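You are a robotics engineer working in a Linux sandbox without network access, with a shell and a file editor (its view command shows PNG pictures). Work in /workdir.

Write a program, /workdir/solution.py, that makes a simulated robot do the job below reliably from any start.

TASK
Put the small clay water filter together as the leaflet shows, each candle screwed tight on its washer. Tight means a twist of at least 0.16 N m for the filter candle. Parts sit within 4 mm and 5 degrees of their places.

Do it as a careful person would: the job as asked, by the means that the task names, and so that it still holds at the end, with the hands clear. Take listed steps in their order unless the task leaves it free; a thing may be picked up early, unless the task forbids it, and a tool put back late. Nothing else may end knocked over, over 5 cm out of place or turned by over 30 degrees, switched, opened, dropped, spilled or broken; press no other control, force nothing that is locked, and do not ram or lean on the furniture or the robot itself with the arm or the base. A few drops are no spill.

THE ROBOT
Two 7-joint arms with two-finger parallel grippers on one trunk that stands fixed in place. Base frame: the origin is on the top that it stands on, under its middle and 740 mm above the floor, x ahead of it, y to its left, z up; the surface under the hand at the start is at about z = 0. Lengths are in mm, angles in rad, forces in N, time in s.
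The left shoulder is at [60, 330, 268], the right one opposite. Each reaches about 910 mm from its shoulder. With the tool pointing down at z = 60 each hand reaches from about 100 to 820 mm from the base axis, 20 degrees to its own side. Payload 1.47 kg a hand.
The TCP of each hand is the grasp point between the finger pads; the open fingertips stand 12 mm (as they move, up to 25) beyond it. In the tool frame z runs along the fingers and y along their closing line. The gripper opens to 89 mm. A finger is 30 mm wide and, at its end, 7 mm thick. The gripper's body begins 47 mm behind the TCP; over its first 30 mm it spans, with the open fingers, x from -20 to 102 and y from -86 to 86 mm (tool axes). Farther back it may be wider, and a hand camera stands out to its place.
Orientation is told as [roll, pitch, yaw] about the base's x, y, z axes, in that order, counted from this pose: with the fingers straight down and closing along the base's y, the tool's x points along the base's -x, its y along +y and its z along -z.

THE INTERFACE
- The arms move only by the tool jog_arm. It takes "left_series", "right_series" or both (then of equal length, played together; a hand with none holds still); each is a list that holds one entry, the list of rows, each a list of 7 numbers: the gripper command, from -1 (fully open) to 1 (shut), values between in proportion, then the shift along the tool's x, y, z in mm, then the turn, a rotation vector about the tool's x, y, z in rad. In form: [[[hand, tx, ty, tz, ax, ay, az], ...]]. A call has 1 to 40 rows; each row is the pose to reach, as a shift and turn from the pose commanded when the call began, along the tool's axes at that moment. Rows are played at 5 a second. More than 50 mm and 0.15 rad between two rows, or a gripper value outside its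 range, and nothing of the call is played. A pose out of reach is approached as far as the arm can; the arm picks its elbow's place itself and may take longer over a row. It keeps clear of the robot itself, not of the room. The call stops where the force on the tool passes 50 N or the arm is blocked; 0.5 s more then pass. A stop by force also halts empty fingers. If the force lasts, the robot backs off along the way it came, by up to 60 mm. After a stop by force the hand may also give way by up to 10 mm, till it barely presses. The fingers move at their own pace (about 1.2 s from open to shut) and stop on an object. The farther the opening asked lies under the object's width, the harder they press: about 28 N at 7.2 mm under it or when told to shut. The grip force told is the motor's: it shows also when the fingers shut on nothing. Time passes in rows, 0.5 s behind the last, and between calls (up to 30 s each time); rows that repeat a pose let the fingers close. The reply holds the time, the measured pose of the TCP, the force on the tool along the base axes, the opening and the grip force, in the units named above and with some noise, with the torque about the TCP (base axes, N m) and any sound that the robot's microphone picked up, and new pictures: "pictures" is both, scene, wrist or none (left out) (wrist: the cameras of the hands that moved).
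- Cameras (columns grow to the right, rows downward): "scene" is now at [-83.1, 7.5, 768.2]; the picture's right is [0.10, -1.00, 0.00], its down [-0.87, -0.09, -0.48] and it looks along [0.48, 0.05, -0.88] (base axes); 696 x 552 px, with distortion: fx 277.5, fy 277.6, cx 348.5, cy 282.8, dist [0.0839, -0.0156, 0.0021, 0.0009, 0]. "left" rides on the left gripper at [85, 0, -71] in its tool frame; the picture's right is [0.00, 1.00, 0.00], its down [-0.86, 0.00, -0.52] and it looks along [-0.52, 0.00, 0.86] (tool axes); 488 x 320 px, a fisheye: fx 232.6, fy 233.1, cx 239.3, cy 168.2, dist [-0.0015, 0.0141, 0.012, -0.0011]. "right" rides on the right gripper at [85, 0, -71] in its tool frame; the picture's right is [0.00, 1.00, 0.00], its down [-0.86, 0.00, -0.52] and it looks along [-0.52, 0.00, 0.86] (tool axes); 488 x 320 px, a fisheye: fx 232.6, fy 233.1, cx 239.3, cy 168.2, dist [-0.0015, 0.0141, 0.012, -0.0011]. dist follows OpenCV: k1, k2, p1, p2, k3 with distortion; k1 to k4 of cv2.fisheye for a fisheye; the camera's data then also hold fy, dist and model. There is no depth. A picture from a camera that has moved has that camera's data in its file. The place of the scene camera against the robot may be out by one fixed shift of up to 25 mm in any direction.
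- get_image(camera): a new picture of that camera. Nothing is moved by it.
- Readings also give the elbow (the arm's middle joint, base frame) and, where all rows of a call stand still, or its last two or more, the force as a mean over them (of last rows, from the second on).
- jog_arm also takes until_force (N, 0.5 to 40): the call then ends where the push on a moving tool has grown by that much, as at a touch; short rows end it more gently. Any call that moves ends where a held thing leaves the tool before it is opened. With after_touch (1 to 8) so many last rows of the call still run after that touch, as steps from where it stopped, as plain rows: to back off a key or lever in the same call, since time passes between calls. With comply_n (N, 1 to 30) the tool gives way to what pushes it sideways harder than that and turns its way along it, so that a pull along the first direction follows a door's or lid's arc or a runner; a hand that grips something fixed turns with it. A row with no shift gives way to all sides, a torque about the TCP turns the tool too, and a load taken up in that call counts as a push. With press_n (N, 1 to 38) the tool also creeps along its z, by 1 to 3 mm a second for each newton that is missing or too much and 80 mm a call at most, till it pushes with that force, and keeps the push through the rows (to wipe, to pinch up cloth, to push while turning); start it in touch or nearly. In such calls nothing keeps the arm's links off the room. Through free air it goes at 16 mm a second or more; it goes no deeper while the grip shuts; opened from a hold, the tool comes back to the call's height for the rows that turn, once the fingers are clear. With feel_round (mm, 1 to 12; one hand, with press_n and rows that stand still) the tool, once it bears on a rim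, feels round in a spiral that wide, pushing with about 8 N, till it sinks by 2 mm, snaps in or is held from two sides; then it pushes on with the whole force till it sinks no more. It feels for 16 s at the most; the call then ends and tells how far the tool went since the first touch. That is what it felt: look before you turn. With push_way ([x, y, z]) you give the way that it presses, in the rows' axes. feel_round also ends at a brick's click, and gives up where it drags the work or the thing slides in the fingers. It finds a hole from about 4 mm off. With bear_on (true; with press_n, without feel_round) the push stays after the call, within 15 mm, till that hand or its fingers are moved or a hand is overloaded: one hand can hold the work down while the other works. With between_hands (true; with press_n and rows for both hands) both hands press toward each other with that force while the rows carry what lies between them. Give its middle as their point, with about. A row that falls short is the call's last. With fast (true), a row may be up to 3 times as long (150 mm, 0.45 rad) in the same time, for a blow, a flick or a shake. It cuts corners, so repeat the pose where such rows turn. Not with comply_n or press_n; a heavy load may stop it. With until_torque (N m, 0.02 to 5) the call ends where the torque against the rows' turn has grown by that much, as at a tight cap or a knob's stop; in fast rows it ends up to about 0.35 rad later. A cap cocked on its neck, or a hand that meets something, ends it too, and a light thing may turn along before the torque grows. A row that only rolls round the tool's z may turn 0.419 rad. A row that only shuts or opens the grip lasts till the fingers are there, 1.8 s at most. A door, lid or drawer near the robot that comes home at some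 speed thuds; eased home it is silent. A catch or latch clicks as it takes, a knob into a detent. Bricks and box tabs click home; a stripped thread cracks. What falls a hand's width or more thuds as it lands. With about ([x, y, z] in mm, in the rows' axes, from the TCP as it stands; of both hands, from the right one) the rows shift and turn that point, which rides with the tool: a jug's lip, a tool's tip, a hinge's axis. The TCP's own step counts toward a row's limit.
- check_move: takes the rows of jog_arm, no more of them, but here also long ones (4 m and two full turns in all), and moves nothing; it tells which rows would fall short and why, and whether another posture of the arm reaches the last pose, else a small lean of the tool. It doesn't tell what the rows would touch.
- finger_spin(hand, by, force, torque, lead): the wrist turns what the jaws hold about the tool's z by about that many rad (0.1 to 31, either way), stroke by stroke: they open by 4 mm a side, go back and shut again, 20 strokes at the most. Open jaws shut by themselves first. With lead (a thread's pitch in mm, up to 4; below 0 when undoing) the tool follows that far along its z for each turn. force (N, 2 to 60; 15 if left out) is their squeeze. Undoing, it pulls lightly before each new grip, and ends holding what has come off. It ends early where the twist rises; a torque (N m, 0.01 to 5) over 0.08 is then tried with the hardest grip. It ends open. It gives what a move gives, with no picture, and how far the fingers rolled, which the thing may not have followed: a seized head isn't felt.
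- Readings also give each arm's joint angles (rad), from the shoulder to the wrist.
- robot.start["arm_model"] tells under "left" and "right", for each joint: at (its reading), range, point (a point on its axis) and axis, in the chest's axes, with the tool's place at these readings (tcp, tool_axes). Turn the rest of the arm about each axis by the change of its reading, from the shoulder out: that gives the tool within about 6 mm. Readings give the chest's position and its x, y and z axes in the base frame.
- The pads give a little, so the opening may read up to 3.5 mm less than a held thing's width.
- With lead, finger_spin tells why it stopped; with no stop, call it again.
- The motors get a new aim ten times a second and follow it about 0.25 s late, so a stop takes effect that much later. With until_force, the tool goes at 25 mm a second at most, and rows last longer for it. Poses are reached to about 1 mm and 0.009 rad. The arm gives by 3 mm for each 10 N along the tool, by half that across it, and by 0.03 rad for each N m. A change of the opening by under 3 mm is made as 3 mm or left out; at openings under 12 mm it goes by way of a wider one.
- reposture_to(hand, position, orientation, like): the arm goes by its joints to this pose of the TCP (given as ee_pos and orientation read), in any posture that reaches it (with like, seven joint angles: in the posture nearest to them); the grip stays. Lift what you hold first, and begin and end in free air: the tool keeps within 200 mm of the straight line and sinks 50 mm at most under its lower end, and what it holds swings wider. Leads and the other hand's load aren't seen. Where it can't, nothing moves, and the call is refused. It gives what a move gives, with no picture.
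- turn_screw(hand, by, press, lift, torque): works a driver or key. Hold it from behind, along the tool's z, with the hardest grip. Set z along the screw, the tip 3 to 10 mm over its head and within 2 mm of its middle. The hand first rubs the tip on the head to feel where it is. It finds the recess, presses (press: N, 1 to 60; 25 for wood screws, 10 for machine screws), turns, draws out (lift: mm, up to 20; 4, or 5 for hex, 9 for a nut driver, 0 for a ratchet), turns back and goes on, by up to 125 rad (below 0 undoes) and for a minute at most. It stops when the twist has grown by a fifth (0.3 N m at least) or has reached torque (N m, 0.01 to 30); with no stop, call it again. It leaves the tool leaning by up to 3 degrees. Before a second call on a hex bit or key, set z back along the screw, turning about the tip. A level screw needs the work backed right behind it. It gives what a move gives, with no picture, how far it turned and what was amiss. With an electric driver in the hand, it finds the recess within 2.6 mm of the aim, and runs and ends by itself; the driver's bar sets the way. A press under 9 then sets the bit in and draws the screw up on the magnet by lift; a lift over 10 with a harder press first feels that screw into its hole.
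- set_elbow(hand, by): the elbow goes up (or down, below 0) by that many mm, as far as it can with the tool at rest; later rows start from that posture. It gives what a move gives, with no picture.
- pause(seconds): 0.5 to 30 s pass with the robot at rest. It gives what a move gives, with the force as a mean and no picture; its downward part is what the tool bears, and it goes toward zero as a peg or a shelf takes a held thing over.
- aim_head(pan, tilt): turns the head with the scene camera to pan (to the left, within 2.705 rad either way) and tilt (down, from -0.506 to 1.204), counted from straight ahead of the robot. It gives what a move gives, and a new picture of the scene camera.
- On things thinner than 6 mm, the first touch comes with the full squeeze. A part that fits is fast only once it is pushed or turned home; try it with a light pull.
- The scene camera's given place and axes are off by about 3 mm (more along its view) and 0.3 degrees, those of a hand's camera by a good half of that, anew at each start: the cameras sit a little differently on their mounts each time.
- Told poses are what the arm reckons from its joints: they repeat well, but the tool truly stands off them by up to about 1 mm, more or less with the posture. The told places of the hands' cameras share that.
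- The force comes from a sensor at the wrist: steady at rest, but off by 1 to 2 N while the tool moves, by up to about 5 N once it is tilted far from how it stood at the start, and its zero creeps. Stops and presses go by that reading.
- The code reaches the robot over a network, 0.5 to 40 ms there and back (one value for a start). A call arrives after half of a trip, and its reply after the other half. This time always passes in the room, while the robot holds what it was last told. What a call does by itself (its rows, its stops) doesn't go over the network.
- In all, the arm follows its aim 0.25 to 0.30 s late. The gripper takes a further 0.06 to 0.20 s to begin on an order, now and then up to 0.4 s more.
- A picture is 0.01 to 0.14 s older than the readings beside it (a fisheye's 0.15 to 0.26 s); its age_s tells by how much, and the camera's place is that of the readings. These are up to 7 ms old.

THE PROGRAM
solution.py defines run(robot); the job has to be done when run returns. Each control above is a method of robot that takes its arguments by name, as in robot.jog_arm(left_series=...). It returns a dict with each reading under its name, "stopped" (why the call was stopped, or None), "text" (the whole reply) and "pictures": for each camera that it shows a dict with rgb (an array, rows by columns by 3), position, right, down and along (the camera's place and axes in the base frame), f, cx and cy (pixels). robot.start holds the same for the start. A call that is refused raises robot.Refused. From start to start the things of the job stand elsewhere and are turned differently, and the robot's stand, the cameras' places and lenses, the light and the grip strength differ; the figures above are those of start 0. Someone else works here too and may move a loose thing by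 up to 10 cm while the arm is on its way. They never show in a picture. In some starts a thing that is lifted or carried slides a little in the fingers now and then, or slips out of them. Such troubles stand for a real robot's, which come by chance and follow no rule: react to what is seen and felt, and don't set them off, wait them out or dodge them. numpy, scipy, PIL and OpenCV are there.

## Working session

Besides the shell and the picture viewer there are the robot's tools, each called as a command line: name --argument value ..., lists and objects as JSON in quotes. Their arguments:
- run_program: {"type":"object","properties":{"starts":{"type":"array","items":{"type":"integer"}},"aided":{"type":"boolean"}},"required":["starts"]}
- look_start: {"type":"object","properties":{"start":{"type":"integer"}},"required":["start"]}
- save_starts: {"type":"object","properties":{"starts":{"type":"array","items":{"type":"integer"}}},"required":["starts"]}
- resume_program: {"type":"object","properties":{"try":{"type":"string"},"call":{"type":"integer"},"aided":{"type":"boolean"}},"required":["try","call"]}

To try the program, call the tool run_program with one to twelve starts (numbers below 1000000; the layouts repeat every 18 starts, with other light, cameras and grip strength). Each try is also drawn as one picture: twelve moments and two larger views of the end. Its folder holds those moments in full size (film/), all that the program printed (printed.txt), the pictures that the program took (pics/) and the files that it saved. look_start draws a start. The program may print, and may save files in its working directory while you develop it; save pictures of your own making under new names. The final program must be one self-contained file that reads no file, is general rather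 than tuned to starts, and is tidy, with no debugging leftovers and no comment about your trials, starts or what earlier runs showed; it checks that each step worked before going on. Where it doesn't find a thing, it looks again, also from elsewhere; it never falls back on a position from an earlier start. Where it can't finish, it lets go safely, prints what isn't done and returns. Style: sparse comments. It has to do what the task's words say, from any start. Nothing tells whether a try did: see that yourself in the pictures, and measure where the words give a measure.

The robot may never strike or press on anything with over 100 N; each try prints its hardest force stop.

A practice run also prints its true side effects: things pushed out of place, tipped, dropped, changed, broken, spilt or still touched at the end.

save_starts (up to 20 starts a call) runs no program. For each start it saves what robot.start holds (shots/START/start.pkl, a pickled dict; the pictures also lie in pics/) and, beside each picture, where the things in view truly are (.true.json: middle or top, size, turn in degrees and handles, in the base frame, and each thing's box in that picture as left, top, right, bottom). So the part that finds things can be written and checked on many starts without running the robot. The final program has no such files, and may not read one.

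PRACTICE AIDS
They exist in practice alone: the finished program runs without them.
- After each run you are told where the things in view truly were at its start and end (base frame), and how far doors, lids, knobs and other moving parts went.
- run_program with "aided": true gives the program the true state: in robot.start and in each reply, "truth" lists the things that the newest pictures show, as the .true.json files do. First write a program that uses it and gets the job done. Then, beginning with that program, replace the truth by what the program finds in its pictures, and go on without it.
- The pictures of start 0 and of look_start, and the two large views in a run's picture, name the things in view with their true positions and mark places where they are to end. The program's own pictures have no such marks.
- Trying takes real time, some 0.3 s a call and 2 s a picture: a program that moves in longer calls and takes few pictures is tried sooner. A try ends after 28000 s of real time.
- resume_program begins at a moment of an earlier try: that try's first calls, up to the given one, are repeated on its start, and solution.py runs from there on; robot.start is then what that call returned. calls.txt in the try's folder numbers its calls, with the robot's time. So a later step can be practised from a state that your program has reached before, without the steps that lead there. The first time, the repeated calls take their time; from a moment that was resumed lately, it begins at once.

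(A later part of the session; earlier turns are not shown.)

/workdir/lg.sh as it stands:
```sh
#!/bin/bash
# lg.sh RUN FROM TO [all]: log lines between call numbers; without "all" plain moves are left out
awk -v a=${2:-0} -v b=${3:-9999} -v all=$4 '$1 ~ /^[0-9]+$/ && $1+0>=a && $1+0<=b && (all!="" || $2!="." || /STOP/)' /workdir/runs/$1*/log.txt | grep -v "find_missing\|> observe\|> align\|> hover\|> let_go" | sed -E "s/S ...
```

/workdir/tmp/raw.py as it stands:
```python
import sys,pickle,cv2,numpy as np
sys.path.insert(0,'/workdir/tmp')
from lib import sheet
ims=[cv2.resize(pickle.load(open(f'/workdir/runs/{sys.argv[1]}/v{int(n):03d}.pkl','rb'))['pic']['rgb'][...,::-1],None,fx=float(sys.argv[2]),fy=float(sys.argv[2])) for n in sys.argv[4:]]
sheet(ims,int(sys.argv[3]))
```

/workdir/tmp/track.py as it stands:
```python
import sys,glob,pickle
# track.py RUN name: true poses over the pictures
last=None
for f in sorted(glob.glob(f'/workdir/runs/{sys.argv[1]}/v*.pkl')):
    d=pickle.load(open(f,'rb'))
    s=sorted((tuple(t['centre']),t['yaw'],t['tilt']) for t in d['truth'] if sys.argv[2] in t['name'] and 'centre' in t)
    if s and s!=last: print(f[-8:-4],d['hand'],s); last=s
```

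```bash
cd /workdir; grep '####\| ! ' runs/046_start313/log.txt | cut -c1-140| head -50; W=190 ./lg.sh 046_start313 95 215
```

```text
   0 #### step 0 call 0 cpu 1
  61 #### step 1 call 61 cpu 19
  61 #### step 2 call 61 cpu 19
  91 #### step 3 call 91 cpu 23
 103  ! pick Failed the washer slipped out of the hand
 103 ! place_washer Failed the washer slipped out of the hand
 137   ! approach Blocked the right hand has no free way in
 137  ! tamp Blocked the right hand has no free way in
 137 ! place_washer Blocked the right hand has no free way in
 151  ! pick Failed the grasp missed the washer
 151 ! place_washer Failed the grasp missed the washer
 161  ! pick Failed the washer slipped out of the hand
 161 ! place_washer Failed the washer slipped out of the hand
 161   ! approach Blocked the left hand has no free way in
 161   ! approach Blocked the left hand has no free way in
 161  ! pick Blocked the left hand can't get at the washer
 222 ! place_washer Askew the washer doesn't go onto its stud
 233   ! approach Blocked the left hand has no free way in
 233   ! approach Blocked the left hand has no free way in
 233  ! pick Blocked the left hand can't get at the washer
 246  ! pick Failed the grasp missed the washer
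 246 ! place_washer Failed the grasp missed the washer
 249   ! approach Blocked the left hand has no free way in
 249   ! approach Blocked the left hand has no free way in
 249  ! pick Blocked the left hand can't get at the washer
 261  ! pick Failed the grasp missed the washer
 261 ! place_washer Failed the grasp missed the washer
 263   ! approach Blocked the left hand has no free way in
 263   ! approach Blocked the left hand has no free way in
 263  ! pick Blocked the left hand can't get at the washer
 275  ! pick Failed the grasp missed the washer
 275 ! place_washer Failed the grasp missed the washer
 278   ! approach Blocked the left hand has no free way in
 278   ! approach Blocked the left hand has no free way in
 278  ! pick Blocked the left hand can't get at the washer
 290  ! pick Failed the grasp missed the washer
 290 ! place_washer Failed the grasp missed the washer
 291  #### end cpu 39
 96 = measure True q0.93 [v23] <washer [275.8 -247.6 21.2] tilt 0.0> err[-0.2 -0.6 0.2] tt0 ty45.0
 96 = approach [275.9 -247.6 41.5] z[-1.3 -1.3 -9.8] x[7. 7. -1.8] cost 0.5 q[0.4 -0.5 0. 2.8 -0.1 1. -0.3]
 99 = measure True q0.97 [v23,v24] <washer [275.9 -247.7 21.7] tilt 0.0> err[-0.1 -0.7 0.7] tt0 ty45.0
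 102 . jog r t150 [275.7 -248. 42.] w 31.6 g 2.2 F [0. 0. -0.2] Mz -0.01 q7 -0.29 STOP stopped in row 1 (right hand): the held thing left the tool; the comma 
 102 > ease_out
 103 ! pick Failed the washer slipped out of the hand
 103 ! place_washer Failed the washer slipped out of the hand
 103 > recover the washer slipped out of the hand 1
 103 > place_washer 0
 103 > pick R <washer [275.8 -247.6 14.] tilt 0.0>
 103 = approach [275.9 -247.6 34.3] z[-1.3 -1.3 -9.8] x[-7. -7. 1.8] cost 0.5 q[0.4 -0.5 0. 2.8 -0.1 1. 2.8]
 107 = measure True q0.93 [v25] <washer [274. -248.1 14.1] tilt 0.0> err[0. -0.1 -6.9] tt0 ty43.0
 107 = approach [274. -248.1 34.4] z[-1.3 -1.3 -9.8] x[-7. -7. 1.8] cost 0.5 q[0.4 -0.5 0. 2.8 -0.1 1. 2.8]
 111 = measure True q0.74 [v25,v26] <washer [275.4 -247. 14.8] tilt 0.0> err[1.4 1. -6.2] tt0 ty43.0
 113 . jog r t168 [275.3 -246.6 37.5] w 47.6 g 0.1 F [-0.9 0.4 1.6] Mz 0.01 q7 2.85 force': 4} STOP 10
 115 > ease_out
 120 = measure True q0.94 [v27] <plate [371.2 81.8 164.] tilt 0.0> err[0.2 0.8 0.] tt0 ty-41.0 yaw -71.8 [0, 1]
 120 = approach [384.5 42.2 191.1] z[0.5 -1.7 -9.8] x[2.5 -9.5 1.8] cost 0.7 q[0.9 0.2 0. 1.8 -0.1 1.3 2.3]
 123 = check_load q0.68/0.68 v28 mid [-4.4 0.1 21.4] axis [15.1 1.3 -55.2] err[-1. 2.7 -4.4] tt2 ty104.0
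 123 = measure True q0.97 [v27,v28] <plate [371.1 81.7 164.] tilt 0.0> err[0.1 0.7 0.] tt0 ty-41.0 yaw -71.6 [0, 1]
 125 . jog r t184 [384.8 43.4 196.3] w 34.1 g 6.8 F [0. 0.3 -0.4] Mz -0.01 q7 2.33 force': 1.5} STOP 13
 125 = lower False off [0.2 0.2 11.5]
 127 . jog r t188 [385.7 43.2 196.4] w 34.5 g 10.6 F [-0.1 0.1 0.6] Mz -0.01 q7 2.32 force': 1.5} STOP 14
 127 = lower False off [1. 0.1 11.6]
 129 . jog r t193 [385.2 44.6 194.8] w 34.5 g 10.4 F [-0.6 0.9 0.2] Mz 0.0 q7 2.32 force': 1.5} STOP 14
 129 = lower False off [0.4 1.5 10.]
 136 = measure True q0.86 [v29,v30] <washer [385. 40.7 173.3] tilt 2.8> err[-0. -0.3 1.3] tt23 ty102.0
 136 > tamp R <washer [384.5 41.6 163.] tilt 0.0>
 137 ! approach Blocked the right hand has no free way in
 137 ! tamp Blocked the right hand has no free way in
 137 ! place_washer Blocked the right hand has no free way in
 137 > recover the right hand has no free way in 2
 137 > place_washer 0
 139 > pick L <washer [385. 40.7 173.3] tilt 2.8>
 139 = approach [385. 40.7 193.3] z[0. 0. -10.] x[7.1 7.1 0.] cost 0.0 q[0.7 -0.1 0. 2.1 0. 1.2 1.5]
 143 = measure True q0.80 [v31] <washer [385.7 39.7 173.1] tilt 2.8> err[0.7 -1.3 1.1] tt23 ty102.0
 143 = approach [385.7 39.7 193.1] z[0. 0. -10.] x[-7.1 -7.1 0.] cost 0.0 q[0.7 -0.1 0. 2.1 0. 1.2 -1.6]
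 146 = measure True q0.80 [v31,v32] <washer [385.5 39.8 172.7] tilt 2.8> err[0.5 -1.2 0.7] tt23 ty102.0
 151 ! pick Failed the grasp missed the washer
 151 ! place_washer Failed the grasp missed the washer
 151 > recover the grasp missed the washer 3
 151 > place_washer 0
 151 > pick L <washer [385.5 39.8 172.7] tilt 2.8>
 151 = approach [385.5 39.8 192.7] z[0. 0. -10.] x[7.1 7.1 0.] cost 0.0 q[0.7 -0.1 0. 2.1 0. 1.2 1.5]
 154 = measure True q0.81 [v33] <washer [385.9 39.8 172.5] tilt 2.8> err[-0.1 -0.2 1.5] tt23 ty102.0
 154 = approach [385.9 39.8 192.5] z[0. 0. -10.] x[7.1 7.1 0.] cost 0.0 q[0.7 -0.1 0. 2.1 0. 1.2 1.5]
 157 = measure True q0.76 [v33,v34] <washer [386.1 39.7 172.3] tilt 2.8> err[0.1 -0.3 1.3] tt23 ty102.0
 160 > ease_out
 161 ! pick Failed the washer slipped out of the hand
 161 ! place_washer Failed the washer slipped out of the hand
 161 > recover the washer slipped out of the hand 4
 161 > place_washer 0
 161 > pick L <washer [386.7 38.7 14.] tilt 0.0>
 161 ! approach Blocked the left hand has no free way in
 161 ! approach Blocked the left hand has no free way in
 161 ! pick Blocked the left hand can't get at the washer
 162 > pick R <washer [235.8 -286.8 21.] tilt 0.0>
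 162 = approach [236. -286.6 42.2] z[-2.4 -2.4 -9.4] x[6.6 6.6 -3.4] cost 1.1 q[0.4 -0.5 0. 2.8 -0.1 1.1 -0.3]
 166 = measure True q0.93 [v35] <washer [236.7 -287. 21.1] tilt 0.0> err[0.7 0. 0.1] tt0 ty45.0
 166 = approach [236.9 -286.8 42.3] z[-2.4 -2.4 -9.4] x[6.6 6.6 -3.4] cost 1.1 q[0.4 -0.5 0. 2.8 -0.1 1.1 -0.3]
 169 = measure True q0.96 [v35,v36] <washer [236.6 -287. 21.9] tilt 0.0> err[0.6 -0. 0.9] tt0 ty45.0
 172 > ease_out
 176 = measure True q0.91 [v37] <plate [372.1 80.1 164.] tilt 0.0> err[0.1 0.1 0.] tt0 ty-40.0 yaw -70.4 [0, 1, 2]
 176 = approach [385.6 40.3 191.2] z[0.9 -3.3 -9.4] x[-2.4 9.1 -3.5] cost 1.3 q[1. 0.2 0. 1.7 -0.3 1.4 -0.8]
 179 = check_load q0.89/0.89 v38 mid [6.4 0.6 18.5] axis [-20.1 1.5 -53.7] err[0.6 0.5 1.4] tt2 ty105.0
 179 = measure True q0.79 [v37,v38] <plate [372.1 80.3 164.] tilt 0.0> err[0.1 0.3 0.] tt0 ty-40.0 yaw -70.5 [0, 1, 2]
 181 . jog r t264 [385.1 40.5 201.4] w 32.4 g 3.5 F [-0.6 0.4 -0.1] Mz 0.02 q7 -0.75 force': 1.5} STOP 6
 181 = lower False off [-0.1 -0. 18.9]
 184 . jog r t268 [383.7 46.3 199.6] w 32.4 g 3.3 F [-0.5 0.6 0.5] Mz 0.02 q7 -0.73 force': 1.5} STOP 10
 184 = lower False off [0.2 0.7 14.3]
 186 . jog r t272 [384.4 44.8 199.3] w 32.4 g 4.1 F [-0.8 0.1 1.] Mz 0.02 q7 -0.74 force': 1.5} STOP 10
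 186 = lower False off [0.9 -0.6 13.9]
 188 . jog r t276 [384.7 46.5 199.4] w 32.4 g 4.3 F [-0.6 0.1 0.6] Mz 0.02 q7 -0.74 force': 1.5} STOP 11
 188 = lower False off [0.9 1. 14.]
 190 . jog r t280 [383.5 47.3 199.4] w 32.4 g 4.4 F [-0.3 0.1 0.7] Mz 0.03 q7 -0.73 force': 1.5} STOP 10
 190 = lower False off [-0.1 1.8 14.]
 192 . jog r t283 [382. 45.4 199.3] w 32.4 g 4.2 F [-0.7 0.3 0.7] Mz 0.03 q7 -0.73 force': 1.5} STOP 10
 192 = lower False off [-1.6 -0.1 13.9]
 194 . jog r t287 [382.3 43.9 199.5] w 32.4 g 3.5 F [-0.6 0.2 0.5] Mz 0.03 q7 -0.73 force': 1.5} STOP 10
 194 = lower False off [-1.3 -1.6 14.1]
 196 . jog r t291 [385. 44.5 199.5] w 32.4 g 3.5 F [-0.6 0.5 0.8] Mz 0.02 q7 -0.73 force': 1.5} STOP 11
 196 = lower False off [1.4 -1. 14.1]
 198 . jog r t294 [385.7 46.6 199.5] w 32.4 g 4.0 F [-1. -0.1 0.7] Mz 0.04 q7 -0.74 force': 1.5} STOP 10
 198 = lower False off [1.9 1.1 14.1]
 200 . jog r t298 [386. 46.8 199.4] w 34.1 g 9.4 F [-0.6 0.1 0.1] Mz 0.03 q7 -0.73 force': 1.5} STOP 10
 200 = lower False off [2.5 1.3 14.]
 202 . jog r t302 [384. 48.1 199.3] w 34.5 g 14.4 F [-0.5 0.5 0.5] Mz 0.01 q7 -0.72 force': 1.5} STOP 10
 202 = lower False off [0.4 2.5 13.9]
 204 . jog r t306 [383.4 47.7 199.1] w 34.5 g 13.7 F [-0.8 0.5 0.5] Mz 0.03 q7 -0.73 force': 1.5} STOP 10
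 204 = lower False off [-0.2 2.2 13.7]
 206 . jog r t309 [381.7 46.8 199.4] w 34.5 g 14.2 F [-0.3 0. 0.9] Mz 0.01 q7 -0.73 force': 1.5} STOP 10
 206 = lower False off [-1.9 1.3 14.]
 208 . jog r t313 [381.5 46.5 199.3] w 34.5 g 14.1 F [-0.3 0.4 0.7] Mz 0.01 q7 -0.73 force': 1.5} STOP 10
 208 = lower False off [-2.3 1. 13.9]
 210 . jog r t317 [381.5 44.5 199.3] w 34.5 g 13.8 F [0. 0.3 0.4] Mz 0.0 q7 -0.73 force': 1.5} STOP 10
 210 = lower False off [-2. -1. 13.9]
 212 . jog r t321 [381.1 44.2 199.3] w 34.5 g 13.7 F [-0.4 0.2 0.7] Mz 0.01 q7 -0.72 force': 1.5} STOP 11
 212 = lower False off [-2.4 -1.3 13.9]
 214 . jog r t324 [383.7 43.4 199.2] w 34.5 g 13.3 F [-1.1 0.4 0.5] Mz 0.03 q7 -0.74 force': 1.5} STOP 11
 214 = lower False off [-0.1 -2.1 13.8]
```

```bash
cd /workdir; grep '####\| ! ' runs/046_start314/log.txt | cut -c1-140| head -24; awk '/#### step 10/{f=1} f' runs/046_start314/log.txt | grep -v find_missing | sed -E "s/STOP stopped in row ([0-9]+).*(force on the tool changed|torque).*/STOP \1/; s/\{'until_//; s/ +/ /g; s/\[ /[/g" | cut -c1-170 | head -75
```

```text
   0 #### step 0 call 0 cpu 1
  56 #### step 1 call 56 cpu 19
  56 #### step 2 call 56 cpu 19
  86 #### step 3 call 86 cpu 23
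 120 #### step 4 call 120 cpu 27
 147 #### step 5 call 147 cpu 30
 174 #### step 6 call 174 cpu 34
 257 #### step 7 call 257 cpu 39
 358 #### step 8 call 358 cpu 49
 463 #### step 9 call 463 cpu 54
 488 #### step 10 call 488 cpu 61
 507   ! check_load Askew can't make out the ring in the hand
 507  ! lay_ring Askew can't make out the ring in the hand
 507 ! place_ring Askew can't make out the ring in the hand
 515  ! set_aside Askew the ring came down on something
 532   ! check_load Failed the ring slipped out of the hand
 532  ! lay_ring Failed the ring slipped out of the hand
 532 ! place_ring Failed the ring slipped out of the hand
 541  ! find_ring Lost the ring isn't where it was
 541 ! place_ring Lost the ring isn't where it was
 652   ! hunt Failed can't find the ring
 652  ! lay_ring Failed can't find the ring
 652 ! place_ring Failed can't find the ring
 763   ! hunt Failed can't find the ring
 488 #### step 10 call 488 cpu 61
 488 > place_ring
 488 > lay_ring
 488 > pick R <ring [575. -15.2 21.2] tilt 0.0>
 488 = approach [501.2 -15.2 42.5] z[0. 0. -10.] x[-0. -10. 0.] cost 0.0 q[0.6 0.4 0. 1.9 -0. 0.9 2.2]
 489 . jog r t873 [453.4 94.3 304.2] w 31.9 g 0.0 F [0. 0. -0.2] Mz -0.01 q7 2.21 
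 489 > observe R <ring [575. -15.2 21.2] tilt 0.0>
 490 . rep r t874 [483.9 43.7 380.5] w 31.9 g 0.2 F [0. 0.3 0.2] Mz -0.03 q7 1.81 
 491 . rep r t875 [522.6 13.1 182.7] w 31.9 g 0.1 F [-0.1 0.6 0.1] Mz -0.03 q7 1.42 
 493 = measure True q0.93 [v64] <ring [574.7 -15.1 21.6] tilt 0.0> err[-0.3 -0.1 -1.4] tt0 ty90.0
 493 = approach [500.9 -15.1 42.9] z[0. 0. -10.] x[-0. -10. 0.] cost 0.0 q[0.6 0.4 0. 1.9 -0. 0.9 2.2]
 494 . rep r t878 [500.8 -15.2 118. ] w 31.9 g 0.1 F [-0.3 -0.1 -0.8] Mz 0.0 q7 2.18 
 496 = measure True q0.90 [v64,v65] <ring [574.8 -15. 22.2] tilt 0.1> err[-0.2 -0. -0.8] tt0 ty90.0
 497 . jog r t880 [501.4 -14.8 87.7] w 31.9 g 0.1 F [0.3 0.4 -0.5] Mz 0.0 q7 2.18 
 498 . jog r t883 [500.7 -15.1 41.8] w 31.9 g 0.2 F [0.3 -0.3 -0.2] Mz 0.0 q7 2.18 force': 4} 
 499 . jog r t884 [500.8 -15.4 43. ] w 11.5 g 16.3 F [0.3 -0.2 -0.2] Mz -0.01 q7 2.18 
 499 > ease_out
 500 . jog r t886 [501. -15.3 72.4] w 11.5 g 15.9 F [0.4 0. -1. ] Mz 0.0 q7 2.18 
 500 > observe R <plate [454.5 169.8 164. ] tilt 0.0>
 501 . rep r t888 [501.2 -15.1 313. ] w 12.4 g 27.0 F [-0.1 0.3 -0.8] Mz -0.01 q7 2.18 
 502 . rep r t891 [449.6 157.5 336.7] w 12.8 g 26.5 F [0.2 0. -0.9] Mz -0.01 q7 -0.14 
 504 = measure True q0.89 [v66] <plate [455.2 171.8 164. ] tilt 0.0> err[0.2 -0.2 0. ] tt0 ty93.0 yaw -59.5 []
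 504 > hover R [<ring [455.2 171.8 185.2] tilt 0.0>] 93
 504 = approach [418.5 107.5 210.9] z[-0. -0. -10.] x[8.7 -5. -0. ] cost 0.0 q[0.9 0.3 0. 1.4 0. 1.4 1.4]
 505 . rep r t895 [417.7 109.3 300.1] w 12.8 g 27.0 F [1. 4.1 -1.6] Mz 0.18 q7 1.39 
 507 ! check_load Askew can't make out the ring in the hand
 507 ! lay_ring Askew can't make out the ring in the hand
 507 ! place_ring Askew can't make out the ring in the hand
 507 > recover can't make out the ring in the hand 1
 507 > set_aside R
 507 > hover R [<ring [417. -76. 14.2] tilt 0.0>] 60
 507 = approach [365. -128.6 39.9] z[-0. -0. -10.] x[7.1 -7.1 -0. ] cost 0.0 q[0.6 -0.1 0. 2.6 0. 0.7 1.4]
 508 . rep r t899 [380.7 -39.8 294.1] w 12.0 g 16.3 F [-0.2 -1. -1.4] Mz -0.01 q7 1.39 
 509 . rep r t901 [364.6 -129.2 96.4] w 12.8 g 17.5 F [-0.6 -1.2 0.2] Mz 0.05 q7 1.36 thud
 511 = check_load q0.29/0.31 v68 mid [-0.4 -74. 21.5] axis [-0.1 0.2 -57.3] err[1.7 10.6 -36.6] tt30 ty135.0
 511 > align R <ring [417. -76. 14.2] tilt 0.0> 55 3
 512 . jog r t903 [364.5 -127.9 91.2] w 12.8 g 17.0 F [-1. 1.5 1. ] Mz 0.17 q7 1.37 force': 5} 
 513 . jog r t906 [364.2 -128.3 71. ] w 12.8 g 17.1 F [-1.4 1.5 0. ] Mz 0.24 q7 1.37 force': 3} STOP 12
 514 . jog r t907 [364.5 -127.7 71.2] w 12.4 g 16.6 F [-1.3 1. 0.4] Mz 0.21 q7 1.37 force': 3} STOP 2
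 514 = lower False off [-0.7 1.1 35.1]
 515 . jog r t908 [364. -129.6 90.4] w 12.4 g 17.3 F [-0.5 -1. -2. ] Mz 0.02 q7 1.38 
 515 ! set_aside Askew the ring came down on something
 515 > place_ring
 515 > lay_ring
 515 > observe R <plate [455.2 171.8 164. ] tilt 0.0>
 516 . rep r t910 [363.6 -129. 240.6] w 12.0 g 16.5 F [0.8 0.3 -3. ] Mz -0.04 q7 1.38 
 517 . rep r t911 [442.7 20.8 323.8] w 5.2 g 5.6 F [0.3 0. -0.8] Mz -0.01 q7 0.61 
 518 . rep r t913 [449.6 159.8 336.9] w 5.2 g 5.7 F [0.8 0. -0.8] Mz -0.02 q7 -0.14 
 520 = measure False q0.14 [v69] <plate [455.2 171.8 164. ] tilt 0.0> err[152.2 119.8 141. ] tt7 ty78.0 yaw -59.5 []
 520 = measure False q0.12 [v69] <plate [455.2 171.8 164. ] tilt 0.0> err[152.2 119.8 141. ] tt7 ty78.0 yaw -59.5 []
 521 . rep r t918 [452.8 104.8 397. ] w 5.2 g 5.5 F [0.3 -0.2 -1.2] Mz -0.01 q7 2.40 
 524 . rep r t923 [294.2 185.8 375.5] w 5.2 g 5.8 F [0.6 0.1 -0.6] Mz -0.01 q7 -0.41 
 527 . rep r t929 [315.9 52.3 201.9] w 6.1 g 5.9 F [-1. -1.9 5.4] Mz -0.11 q7 -2.15 
 529 = measure True q0.90 [v72] <plate [307.2 49.5 25.7] tilt 0.0> err[-0.8 -0.5 -1.3] tt1 ty82.0 yaw -0.0 []
 529 > hover R [<ring [307.2 49.5 47. ] tilt 0.0>] 93
 529 = approach [344.5 -14.4 72.4] z[-0. -0. -10.] x[8.7 5. -0. ] cost 0.0 q[0.8 -0.1 0. 2.3 -0. 0.9 0.3]
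 530 . rep r t934 [345. -14. 166.5] w 5.2 g 6.0 F [-2.6 -2.4 9.8] Mz 0.02 q7 0.32 
 532 ! check_load Failed the ring slipped out of the hand
 532 ! lay_ring Failed the ring slipped out of the hand
 532 ! place_ring Failed the ring slipped out of the hand
 532 > recover the ring slipped out of the hand 2
 532 > place_ring
 533 . rep r t936 [416.9 -251.8 317.7] w 5.2 g 5.5 F [0.4 0.7 -0.6] Mz -0.01 q7 0.16 
 534 . rep r t938 [280.4 -423.7 440.4] w 5.2 g 5.2 F [0.3 0.2 -0.7] Mz 0.0 q7 0.00 
 535 . rep l t939 [380.4 254.8 324.2] w 65.5 g 0.0 F [0.1 0.1 -0.9] Mz 0.0 q7 0.16 
 536 . rep l t941 [295.2 55.2 196.1] w 65.5 g 0.0 F [-0.4 0.3 -0.7] Mz 0.02 q7 0.33 
 539 . rep l t946 [315.6 38.5 196.2] w 65.5 g 0.1 F [-0.1 0.3 -0.6] Mz 0.01 q7 2.93 
 541 ! find_ring Lost the ring isn't where it was
 541 ! place_ring Lost the ring isn't where it was
 541 > recover the ring isn't where it was 3
 541 > place_ring
 541 > lay_ring
 541 > hunt [ring]
 542 . rep l t953 [295.6 378.2 439.6] w 65.5 g 0.0 F [-0.4 0.3 -0.7] Mz 0.01 q7 0.00 
 543 . rep r t955 [444.8 -268.3 350.9] w 5.2 g 5.8 F [0. 0.1 -0.6] Mz -0.02 q7 0.20 
```

```bash
cd /workdir; python tmp/raw.py 046_start314 1 3 65 66 67 68 69 72; python tmp/track.py 046_start314 'sealing ring' | tail -12; grep -h -A3 '> pick . <ring' runs/04[0-6]*/log.txt | grep -c approach; for f in runs/04[0-6]*/log.txt; do awk -v f=$f '/#### step 10/{s=1} /#### step 11/{s=0} s&&/= check_load/{print f,$4,$6,$7,$8,$9,$10,$11,$12,$13,$14,$15; exit}' $f; done | cut -c6-110 | awk '{print}' | head -70
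```

```text
v217 right [((321.0, -274.0, 178.0), -150.0, 90)]
v218 right [((326.0, -79.0, 177.0), -120.0, 90)]
v219 left [((320.0, -330.0, 348.0), -180.0, 90)]
v223 right [((768.0, -267.0, 237.0), -180.0, 90)]
v224 right [((771.0, -74.0, 237.0), -150.0, 90)]
v225 left [((320.0, -330.0, 348.0), 180.0, 90)]
v227 left [((320.0, -330.0, 347.0), 180.0, 90)]
v228 left [((320.0, -330.0, 348.0), 180.0, 90)]
v229 left [((320.0, -329.0, 348.0), 180.0, 90)]
v230 right [((211.0, -274.0, 238.0), -150.0, 90)]
v231 right [((224.0, -80.0, 237.0), -90.0, 90)]
v232 left [((320.0, -330.0, 348.0), 180.0, 90)]
52
040_start22/log.txt q0.93/0.93 mid [ -0.1 -73.4 18.7] axis [ 0.2 0.4 -57.3]
040_start30/log.txt q0.92/0.92 mid [ -0. -73.6 18.5] axis [ 0.1 0.7 -57.3]
040_start34/log.txt q0.94/0.94 mid [ -0.1 -73.8 19.6] axis [ 0.5 0.5 -57.3]
040_start37/log.txt q0.93/0.93 mid [ 0.1 -73.8 19.4] axis [ 0.5 0.1 -57.3]
040_start43/log.txt q0.91/0.91 mid [ -0.1 -73.8 19.6] axis [ 0.3 0.1 -57.3]
040_start44/log.txt q0.97/0.97 mid [ -0.6 -74.1 19.8] axis [ -0. 0.2 -57.3]
040_start46/log.txt q0.96/0.96 mid [ 0.2 -73.5 19.8] axis [ 0.4 0.3 -57.3]
040_start47/log.txt q0.92/0.92 mid [ -0.1 -73.3 19.7] axis [ 0.4 0.1 -57.3]
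041_start104/log.txt q0.94/0.94 mid [ 0.4 -74.3 20.3] axis [ 0.3 -0.4 -57.3]
041_start105/log.txt q0.94/0.94 mid [ 0.1 -73.3 19.4] axis [ 0.3 0.2 -57.3]
041_start110/log.txt q0.95/0.95 mid [ 0. -73.7 18.4] axis [ 0.3 0.4 -57.3]
041_start111/log.txt q0.95/0.95 mid [ 0.4 -73.5 19.3] axis [ 0.4 0.2 -57.3]
041_start112/log.txt q0.93/0.93 mid [ 0.6 -74.1 17.6] axis [ 0.1 -0.9 -57.3]
041_start114/log.txt q0.96/0.96 mid [ -0.2 -73.9 19.5] axis [ 0.3 0.1 -57.3]
041_start116/log.txt q0.96/0.96 mid [ -0.2 -73.3 19.3] axis [ 0.2 0. -57.3]
041_start118/log.txt q0.91/0.91 mid [ 0.4 -73.4 20.9] axis [ 0.6 -0.4 -57.3]
041_start121/log.txt q0.97/0.97 mid [ -0.1 -73.6 20. ] axis [ 0.4 0.1
041_start122/log.txt q0.94/0.94 mid [ 0.1 -74.2 20.6] axis [ 0.7 -0.1 -57.3]
041_start124/log.txt q0.96/0.96 mid [ -0. -73.6 18.5] axis [ 0.2 0.2 -57.3]
041_start125/log.txt q0.96/0.96 mid [ 0.9 -73.3 19.4] axis [ 0.1 -0. -57.3]
042_start112/log.txt q0.91/0.91 mid [ -0.3 -73.7 18.9] axis [ 0. 0.1 -57.3]
042_start116/log.txt q0.95/0.95 mid [ -0. -73.3 18.4] axis [ 0.3 -0.9 -57.3]
042_start122/log.txt q0.93/0.93 mid [ -0.2 -74.1 20.4] axis [ 0.3 -0.1 -57.3]
042_start207/log.txt q0.96/0.96 mid [ -0.3 -73.9 20.3] axis [ 0.4 0. -57.3]
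042_start213/log.txt q0.96/0.96 mid [ 0.3 -73.5 19.2] axis [ 0.1 0.3 -57.3]
043_start112/log.txt q0.91/0.91 mid [ 0.1 -73.4 18.7] axis [ 0.4 0.4 -57.3]
043_start118/log.txt q0.94/0.94 mid [ 0.6 -73.6 20.6] axis [ 0.5 -0.1 -57.3]
043_start208/log.txt q0.94/0.94 mid [ 0.2 -73.4 19.9] axis [ 0.6 0.7 -57.3]
043_start209/log.txt q0.95/0.95 mid [ -0.1 -73.8 19.5] axis [ 0.3 0.4 -57.3]
043_start210/log.txt q0.90/0.90 mid [ 1.1 -74.3 16.6] axis [ 0.1 -0.4 -57.3]
044_start216/log.txt q0.95/0.95 mid [ 0. -73.5 19.6] axis [ 0.2 -0.2 -57.3]
044_start217/log.txt q0.93/0.93 mid [ 0.2 -73.4 19.4] axis [ 0.5 0.4 -57.3]
044_start218/log.txt q0.94/0.94 mid [ 0.4 -73.3 20.5] axis [ 0.2 -0.1 -57.3]
044_start219/log.txt q0.97/0.97 mid [ 0.1 -73.2 19. ] axis [ 0.3 0.5
044_start220/log.txt q0.93/0.93 mid [ 0.1 -73.2 20.5] axis [ 0.2 0.1 -57.3]
044_start221/log.txt q0.92/0.92 mid [ -0.1 -73.4 19.8] axis [ 0.6 0.5 -57.3]
044_start222/log.txt q0.94/0.94 mid [ 0.3 -73.5 19.2] axis [ 0.5 0.3 -57.3]
044_start223/log.txt q0.92/0.92 mid [ 0.9 -73.2 22. ] axis [ 0.3 -0.9
044_start224/log.txt q0.96/0.96 mid [ -0.1 -73.3 19.6] axis [ 0.3 0.1 -57.3]
044_start226/log.txt q0.96/0.96 mid [ 0.2 -73.6 20.2] axis [ 0.2 0. -57.3]
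044_start229/log.txt q0.95/0.95 mid [ -0.1 -73.5 19. ] axis [ 0.2 0.4
044_start230/log.txt q0.93/0.93 mid [ -0.1 -73.6 19.5] axis [ 0.4 0. -57.3]
046_start304/log.txt q0.94/0.94 mid [-0.1 74.5 19.8] axis [ 0. -0.2 -57.3] err[0.4
046_start308/log.txt q0.95/0.95 mid [ 0.4 -73.4 19.5] axis [ 0.6 0.5 -57.3]
046_start312/log.txt q0.92/0.92 mid [ 0.3 -73.5 19.3] axis [ 0.3 0.3 -57.3]
046_start314/log.txt q0.29/0.31 mid [ -0.4 -74. 21.5] axis [ -0.1 0.2 -57.3]
046_start315/log.txt q0.92/0.92 mid [ 0.1 -73.6 19.4] axis [ 0.4 0.1 -57.3]
046_start316/log.txt q0.97/0.97 mid [ 0. -73.1 20.2] axis [ 0.3 0. -57.3]
046_start317/log.txt q0.94/0.94 mid [ 0. 73.4 18.5] axis [ 0.4 -0.3 -57.3]
046_start322/log.txt q0.95/0.95 mid [ -0. -73.6 20.9] axis [ 0.4 -0. -57.3]
046_start326/log.txt q0.92/0.92 mid [ 0.7 -73.7 18.6] axis [ 0.2 -0.6 -57.3]
```

View /workdir/tmp/v.png

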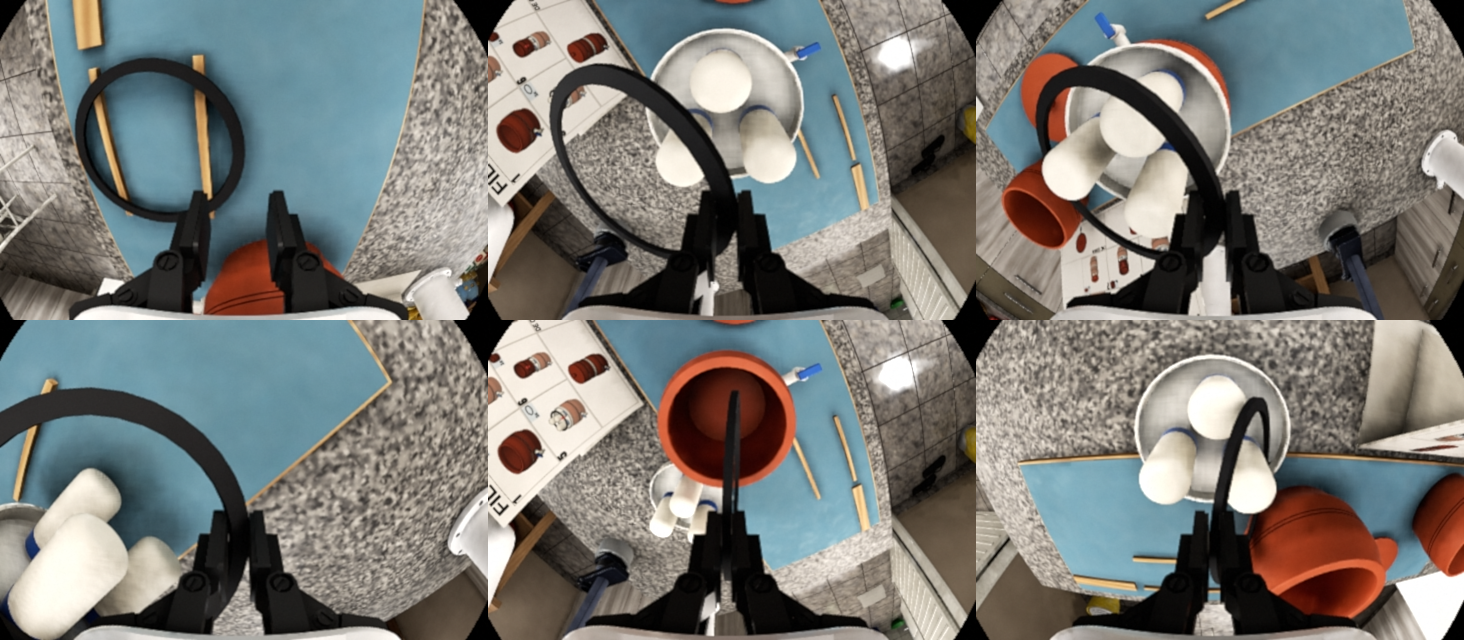

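```bash
cd /workdir; cat > sh.sh <<'E'
#!/bin/bash
# sh.sh RUN FROM TO : all lines, compact
awk -v a=$2 -v b=$3 '$1 ~ /^[0-9]+$/ && $1+0>=a && $1+0<=b' /workdir/runs/$1*/log.txt | grep -v find_missing | sed -E "s/STOP stopped in row ([0-9]+).*(force on the tool changed|torque).*/STOP \1/; s/\{'until_//; s/ +/ /g; s/\[ /[/g; s/ \]/]/g" | cut -c1-${W:-160}
E
chmod +x sh.sh; for r in 320 323; do echo == $r; grep '####\| ! ' runs/046_start$r/log.txt | cut -c1-140| head -22; done
```

```text
== 320
   0 #### step 0 call 0 cpu 1
  56 #### step 1 call 56 cpu 19
  75 #### step 2 call 75 cpu 24
 105 #### step 3 call 105 cpu 28
 132 #### step 4 call 132 cpu 31
 162 #### step 5 call 162 cpu 34
 189 #### step 6 call 189 cpu 38
 268 #### step 7 call 268 cpu 44
 375 #### step 8 call 375 cpu 53
 387  ! pick Failed the candle slipped out of the hand
 387 ! mount_candle Failed the candle slipped out of the hand
 387   ! approach Blocked the left hand has no free way in
 387   ! approach Blocked the left hand has no free way in
 387  ! pick Blocked the left hand can't get at the candle
 397   ! observe Lost the candle isn't where it was
 397  ! look_again Lost the candle isn't where it was
 397 ! mount_candle Lost the candle isn't where it was
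 483   ! approach Blocked the left hand has no free way in
 483   ! approach Blocked the left hand has no free way in
 483  ! pick Blocked the left hand can't get at the candle
 485   ! approach Blocked the right hand has no free way in
 485   ! approach Blocked the right hand has no free way in
== 323
   0 #### step 0 call 0 cpu 1
  55 #### step 1 call 55 cpu 18
  65   ! observe Lost the candle isn't where it was
  65  ! pick Lost the candle isn't where it was
  65 ! secure_candles Lost the candle isn't where it was
 126 #### step 2 call 126 cpu 37
 156 #### step 3 call 156 cpu 41
 183 #### step 4 call 183 cpu 44
 215 #### step 5 call 215 cpu 48
 242 #### step 6 call 242 cpu 52
 254   ! observe Lost the candle isn't where it was
 254  ! pick Lost the candle isn't where it was
 254 ! mount_candle Lost the candle isn't where it was
 351 #### step 7 call 351 cpu 63
 453 #### step 8 call 453 cpu 77
 584  ! pick Failed the candle won't stay put
 584 ! mount_candle Failed the candle won't stay put
 593   ! observe Lost the candle isn't where it was
 593  ! pick Lost the candle isn't where it was
 593 ! mount_candle Lost the candle isn't where it was
 701  ! hunt Failed can't find the candle
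 701 ! mount_candle Failed can't find the candle
```

```bash
cd /workdir; ./sh.sh 046_start320 56 75; echo ...; ./sh.sh 046_start320 375 400; python tmp/track.py 046_start320 'filter candle' | awk '{k=$0; sub(/^v[0-9]+ [a-z]+ /,"",k); if(k!=p)print; p=k}' | cut -c1-200 | sed -n '1,200p' | awk 'NR<=14 || (NR>=45 && NR<=66)'
```

```text
 56 = calibrate q0.99 [-0.6 0.9 -0.8 -0.7 -0.3 -0.]
 56 = measure True q0.97 [v1,v2,v3,v4] <lower pot [454.2 169.2 83.7] tilt 1.0> err[-0.8 -0.8 -1.3] tt0 ty90.0
 56 = measure True q0.97 [v4,v5,v6] <upper pot [474.5 561.5 69.7] tilt 0.3> err[0.5 -0.5 -1.3] tt0 ty160.0
 56 = measure True q0.98 [v2,v3,v4,v5] <lid [575.1 354.2 33.1] tilt 0.7> err[0.1 -0.8 -1.9] tt0 ty90.0
 56 = measure True q0.95 [v1,v2,v3] <plate [433.6 -170.1 27.7] tilt 0.7> err[-1.4 -0.1 0.7] tt0 ty90.0 yaw -59.9 [0, 1, 2]
 56 #### step 1 call 56 cpu 19
 56 > secure_candles
 56 > pick L <candle [661.2 476.7 34.5] tilt 90.0>
 56 = approach [660.9 461.4 45.5] z[0. 0. -10.] x[-0.2 -10. -0.] cost 0.5 q[-0.2 0.6 0. 1.5 -0. 1. -1.8]
 57 . jog l t85 [577.8 358. 246.6] w 56.9 g 0.1 F [0.1 -0.1 0.] Mz 0.0 q7 -2.05 
 57 > observe L <candle [661.2 476.7 34.5] tilt 90.0>
 58 . rep l t87 [608.4 504. 191.] w 56.9 g 0.1 F [0. -0.4 0.2] Mz 0.02 q7 -1.06 
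 60 = measure True q0.93 [v17] <candle [660.6 477.9 34.4] tilt 90.0> err[0.6 -0.1 0.4] tt90 ty179.0
 60 = approach [660.2 462.7 45.4] z[0. 0. -10.] x[0.2 10. 0.] cost 0.0 q[-0.2 0.6 0. 1.5 -0. 1. 1.3]
 61 . rep l t93 [660. 462.7 120.6] w 56.9 g 0.0 F [0. 0. 0.1] Mz 0.0 q7 1.34 
 63 = measure True q0.90 [v17,v18] <candle [660.8 477.8 34.5] tilt 90.1> err[0.8 -0.2 0.5] tt90 ty179.0
 64 . jog l t96 [660.9 462.6 91.4] w 56.9 g 0.0 F [-0.1 -0.2 0.1] Mz 0.0 q7 1.33 
 65 . jog l t99 [660.7 462.3 45.9] w 56.9 g 0.1 F [0. -0.3 0.1] Mz 0.01 q7 1.33 force': 4} 
 66 . jog l t102 [660.6 462.3 46.] w 44.8 g 26.9 F [0.1 -0.1 0.3] Mz 0.01 q7 1.33 
 66 > ease_out
 67 . jog l t103 [659.7 463.1 75.3] w 44.8 g 27.7 F [0.1 -0.2 -1.1] Mz 0.0 q7 1.33 
 67 > set_aside L
 67 > hover L [<candle [406. -3. 57.2] tilt 0.0>] 60
 67 = approach [392.7 -10.9 49.] z[0. 0. -10.] x[8.7 5. 0.] cost 1.2 q[0.8 0.2 0. 2.2 -0. 0.8 1.3]
 68 . rep l t106 [411. -29. 229.6] w 44.8 g 28.1 F [-0.2 -0.1 -1.4] Mz 0.01 q7 1.32 
 69 . rep l t108 [392.4 -11. 106.4] w 44.8 g 27.1 F [0.1 -0.1 -1.1] Mz 0.0 q7 1.33 
 71 = check_load q0.78/0.78 v19 mid [14.9 0.2 14.8] axis [57.2 -0.3 3.1] err[-0.5 -0.6 0.6] tt96 ty121.0
 71 > align L <candle [406. -3. 34.5] tilt 90.0> 55 3
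 72 . jog l t110 [392.4 -10.3 104.2] w 44.8 g 27.0 F [-0.1 -0.1 -1.] Mz 0.0 q7 1.39 force': 5} 
 73 . jog l t117 [392. -10.5 46.4] w 44.8 g 27.7 F [0. -0.7 0.5] Mz -0.01 q7 1.41 force': 3} STOP 31
 73 = lower True off [-0.2 0.1 -2.]
 73 > let_go L 60
 74 . jog l t118 [392. -10.5 46.3] w 56.0 g 0.1 F [0. -0.3 0.1] Mz 0.0 q7 1.41 
 75 . jog l t120 [389.6 -12.5 106.6] w 56.0 g 0.1 F [0.1 -0.2 0.] Mz 0.0 q7 1.40 
 75 #### step 2 call 75 cpu 24
 75 > place_plate
...
 375 . jog l t641 [460.3 212.5 296.6] w 56.0 g 0.1 F [0.1 -0.5 -0.1] Mz -0.01 q7 -1.42 
 375 #### step 8 call 375 cpu 53
 375 > mount_candle 2
 375 > pick L <candle [642.5 742.3 22.5] tilt 90.0>
 375 = approach [654.3 743.5 34.7] z[2.2 2.3 -9.5] x[9.4 2.2 2.7] cost 4.9 q[-0.2 0.8 -0.5 1.5 0.4 0.7 -0.6]
 376 . jog l t645 [460.3 212.5 296.4] w 56.0 g 0.1 F [0. -0.5 0.1] Mz -0.01 q7 -1.42 
 376 > observe L <candle [642.5 742.3 22.5] tilt 90.0>
 377 . rep l t648 [577.1 395.3 408.9] w 56.0 g 0.0 F [-0.4 -0.8 0.8] Mz 0.02 q7 0.06 
 378 . rep l t650 [646.4 624.5 230.2] w 56.0 g 0.0 F [-0.1 -1. 1.1] Mz -0.02 q7 1.51 
 380 = measure True q0.90 [v57] <candle [641.3 742.1 22.5] tilt 90.0> err[0.3 0.1 0.5] tt90 ty-74.0
 380 = approach [653.1 743.3 34.7] z[2.2 2.3 -9.5] x[-9.4 -2.2 -2.7] cost 4.4 q[-0.2 0.8 -0.5 1.5 0.4 0.7 2.6]
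 381 . rep l t657 [636.1 725.9 105.5] w 56.0 g 0.0 F [-0.4 -0.9 0.6] Mz 0.0 q7 2.57 LEAF 20 q[-2. 7.7 -5.1 15. 4.3 6.6 25.7] 
 383 = measure True q0.86 [v57,v58] <candle [641.6 742.8 23.1] tilt 90.1> err[0.6 0.8 1.1] tt90 ty-74.0
 384 . jog l t660 [643.6 733.7 77.3] w 56.0 g 0.1 F [-0.3 -0.8 0.9] Mz 0.01 q7 2.56 LEAF 14 q[-2.3 8.5 -4.8 14.4 4.6 6.3 25.6] 
 385 . jog l t662 [654.3 743.4 37.1] w 56.0 g 0.1 F [-0.3 -0.8 0.7] Mz 0.02 q7 2.55 LEAF 5 q[-2.7 9.7 -4.5 13.5 4.8 6. 25.5] force': 4} 
 386 . jog l t664 [654.1 744.5 37.3] w 44.5 g 27.1 F [-0.4 -1. 1.5] Mz 0.01 q7 2.55 LEAF 5 q[-2.7 9.7 -4.5 13.5 4.8 6. 25.5] 
 386 > ease_out
 387 . jog l t666 [653.7 743.6 150.] w 24.5 g 0.9 F [-0.2 -0.9 1.] Mz 0.01 q7 2.59 LEAF 16 q[-2.3 8.1 -5.4 13.1 4.1 8.1 25.9] STOP stopped in row 6 (left hand):
 387 ! pick Failed the candle slipped out of the hand
 387 ! mount_candle Failed the candle slipped out of the hand
 387 > recover the candle slipped out of the hand 1
 387 > mount_candle 2
 387 > pick L <candle [641.2 741.8 45.2] tilt 0.0>
 387 ! approach Blocked the left hand has no free way in
 387 ! approach Blocked the left hand has no free way in
 387 ! pick Blocked the left hand can't get at the candle
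 387 > look_again <candle [641.2 741.8 45.2] tilt 0.0>
 387 > observe L <candle [641.2 741.8 45.2] tilt 0.0>
 388 . rep l t668 [597.6 656.6 533.5] w 0.0 g 23.1 F [-0.4 -1.2 1.] Mz 0.06 q7 2.04 thud, thud
 389 . rep l t669 [641.2 622.7 249.5] w 0.0 g 22.7 F [-0.3 -0.6 0.9] Mz -0.03 q7 1.48 
 391 = measure False q0.09 [v59] <candle [641.2 741.8 45.2] tilt 0.0> err[179.2 529.8 -164.8] tt0 ty-143.0
 391 = measure False q0.21 [v59] <candle [641.2 741.8 45.2] tilt 0.0> err[179.2 529.8 -164.8] tt0 ty-143.0
 392 . rep l t672 [641.5 618. 269.] w 0.0 g 22.8 F [-0.2 -0.7 0.8] Mz -0.02 q7 1.46 
 395 . rep l t674 [553. 591. 251.8] w 0.0 g 22.8 F [-0.5 -0.8 0.9] Mz 0.0 q7 1.03 
 397 ! observe Lost the candle isn't where it was
 397 ! look_again Lost the candle isn't where it was
 397 ! mount_candle Lost the candle isn't where it was
 397 > recover the candle isn't where it was 2
 397 > mount_candle 2
 397 > hunt [candle]
 398 . rep l t678 [281.1 423.4 439.9] w 0.0 g 23.0 F [0. -0.4 0.1] Mz -0.01 q7 -0.01 
 399 . rep r t680 [447.1 -267. 351.] w 65.5 g 0.0 F [-0.2 0.1 -1.] Mz 0.01 q7 0.20 
v000 None [((425.0, 383.0, 34.0), 144.0, 90), ((641.0, 742.0, 22.0), -74.0, 90), ((660.0, 478.0, 34.0), 179.0, 90)]
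v019 left [((406.0, -3.0, 91.0), 121.0, 96), ((424.0, 384.0, 34.0), 144.0, 90), ((641.0, 742.0, 22.0), -74.0, 90)]
v020 right [((405.0, -1.0, 34.0), 120.0, 90), ((424.0, 384.0, 34.0), 144.0, 90), ((641.0, 742.0, 22.0), -74.0, 90)]
v046 right [((362.0, 73.0, 302.0), 177.0, 45), ((424.0, 384.0, 34.0), 144.0, 90), ((641.0, 742.0, 22.0), -74.0, 90)]
v047 left [((424.0, 384.0, 34.0), 144.0, 90), ((453.0, 150.0, 238.0), 85.0, 0), ((641.0, 742.0, 22.0), -74.0, 90)]
v048 left [((424.0, 384.0, 34.0), 144.0, 90), ((495.0, 149.0, 323.0), -170.0, 0), ((641.0, 742.0, 22.0), -74.0, 90)]
v049 left [((424.0, 384.0, 34.0), 144.0, 90), ((491.0, 148.0, 210.0), 131.0, 0), ((641.0, 742.0, 22.0), -74.0, 90)]
v051 left [((406.0, -92.0, 94.0), 90.0, 90), ((491.0, 148.0, 210.0), 131.0, 0), ((641.0, 742.0, 22.0), -74.0, 90)]
v052 right [((405.0, -93.0, 34.0), 90.0, 90), ((491.0, 148.0, 210.0), 131.0, 0), ((641.0, 742.0, 22.0), -74.0, 90)]
v054 right [((362.0, 73.0, 303.0), 176.0, 45), ((491.0, 148.0, 210.0), 131.0, 0), ((641.0, 742.0, 22.0), -74.0, 90)]
v055 left [((421.0, 154.0, 243.0), 145.0, 1), ((491.0, 148.0, 210.0), 131.0, 0), ((641.0, 742.0, 22.0), -74.0, 90)]
v056 left [((462.0, 213.0, 323.0), -155.0, 0), ((491.0, 148.0, 210.0), 131.0, 0), ((641.0, 742.0, 22.0), -74.0, 90)]
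v057 left [((462.0, 212.0, 210.0), -143.0, 0), ((485.0, 143.0, 210.0), 124.0, 0), ((641.0, 742.0, 22.0), -74.0, 90)]
v059 left [((462.0, 212.0, 210.0), -143.0, 0), ((485.0, 143.0, 210.0), 124.0, 0), ((812.0, 1508.0, -718.0), -45.0, 90)]
```

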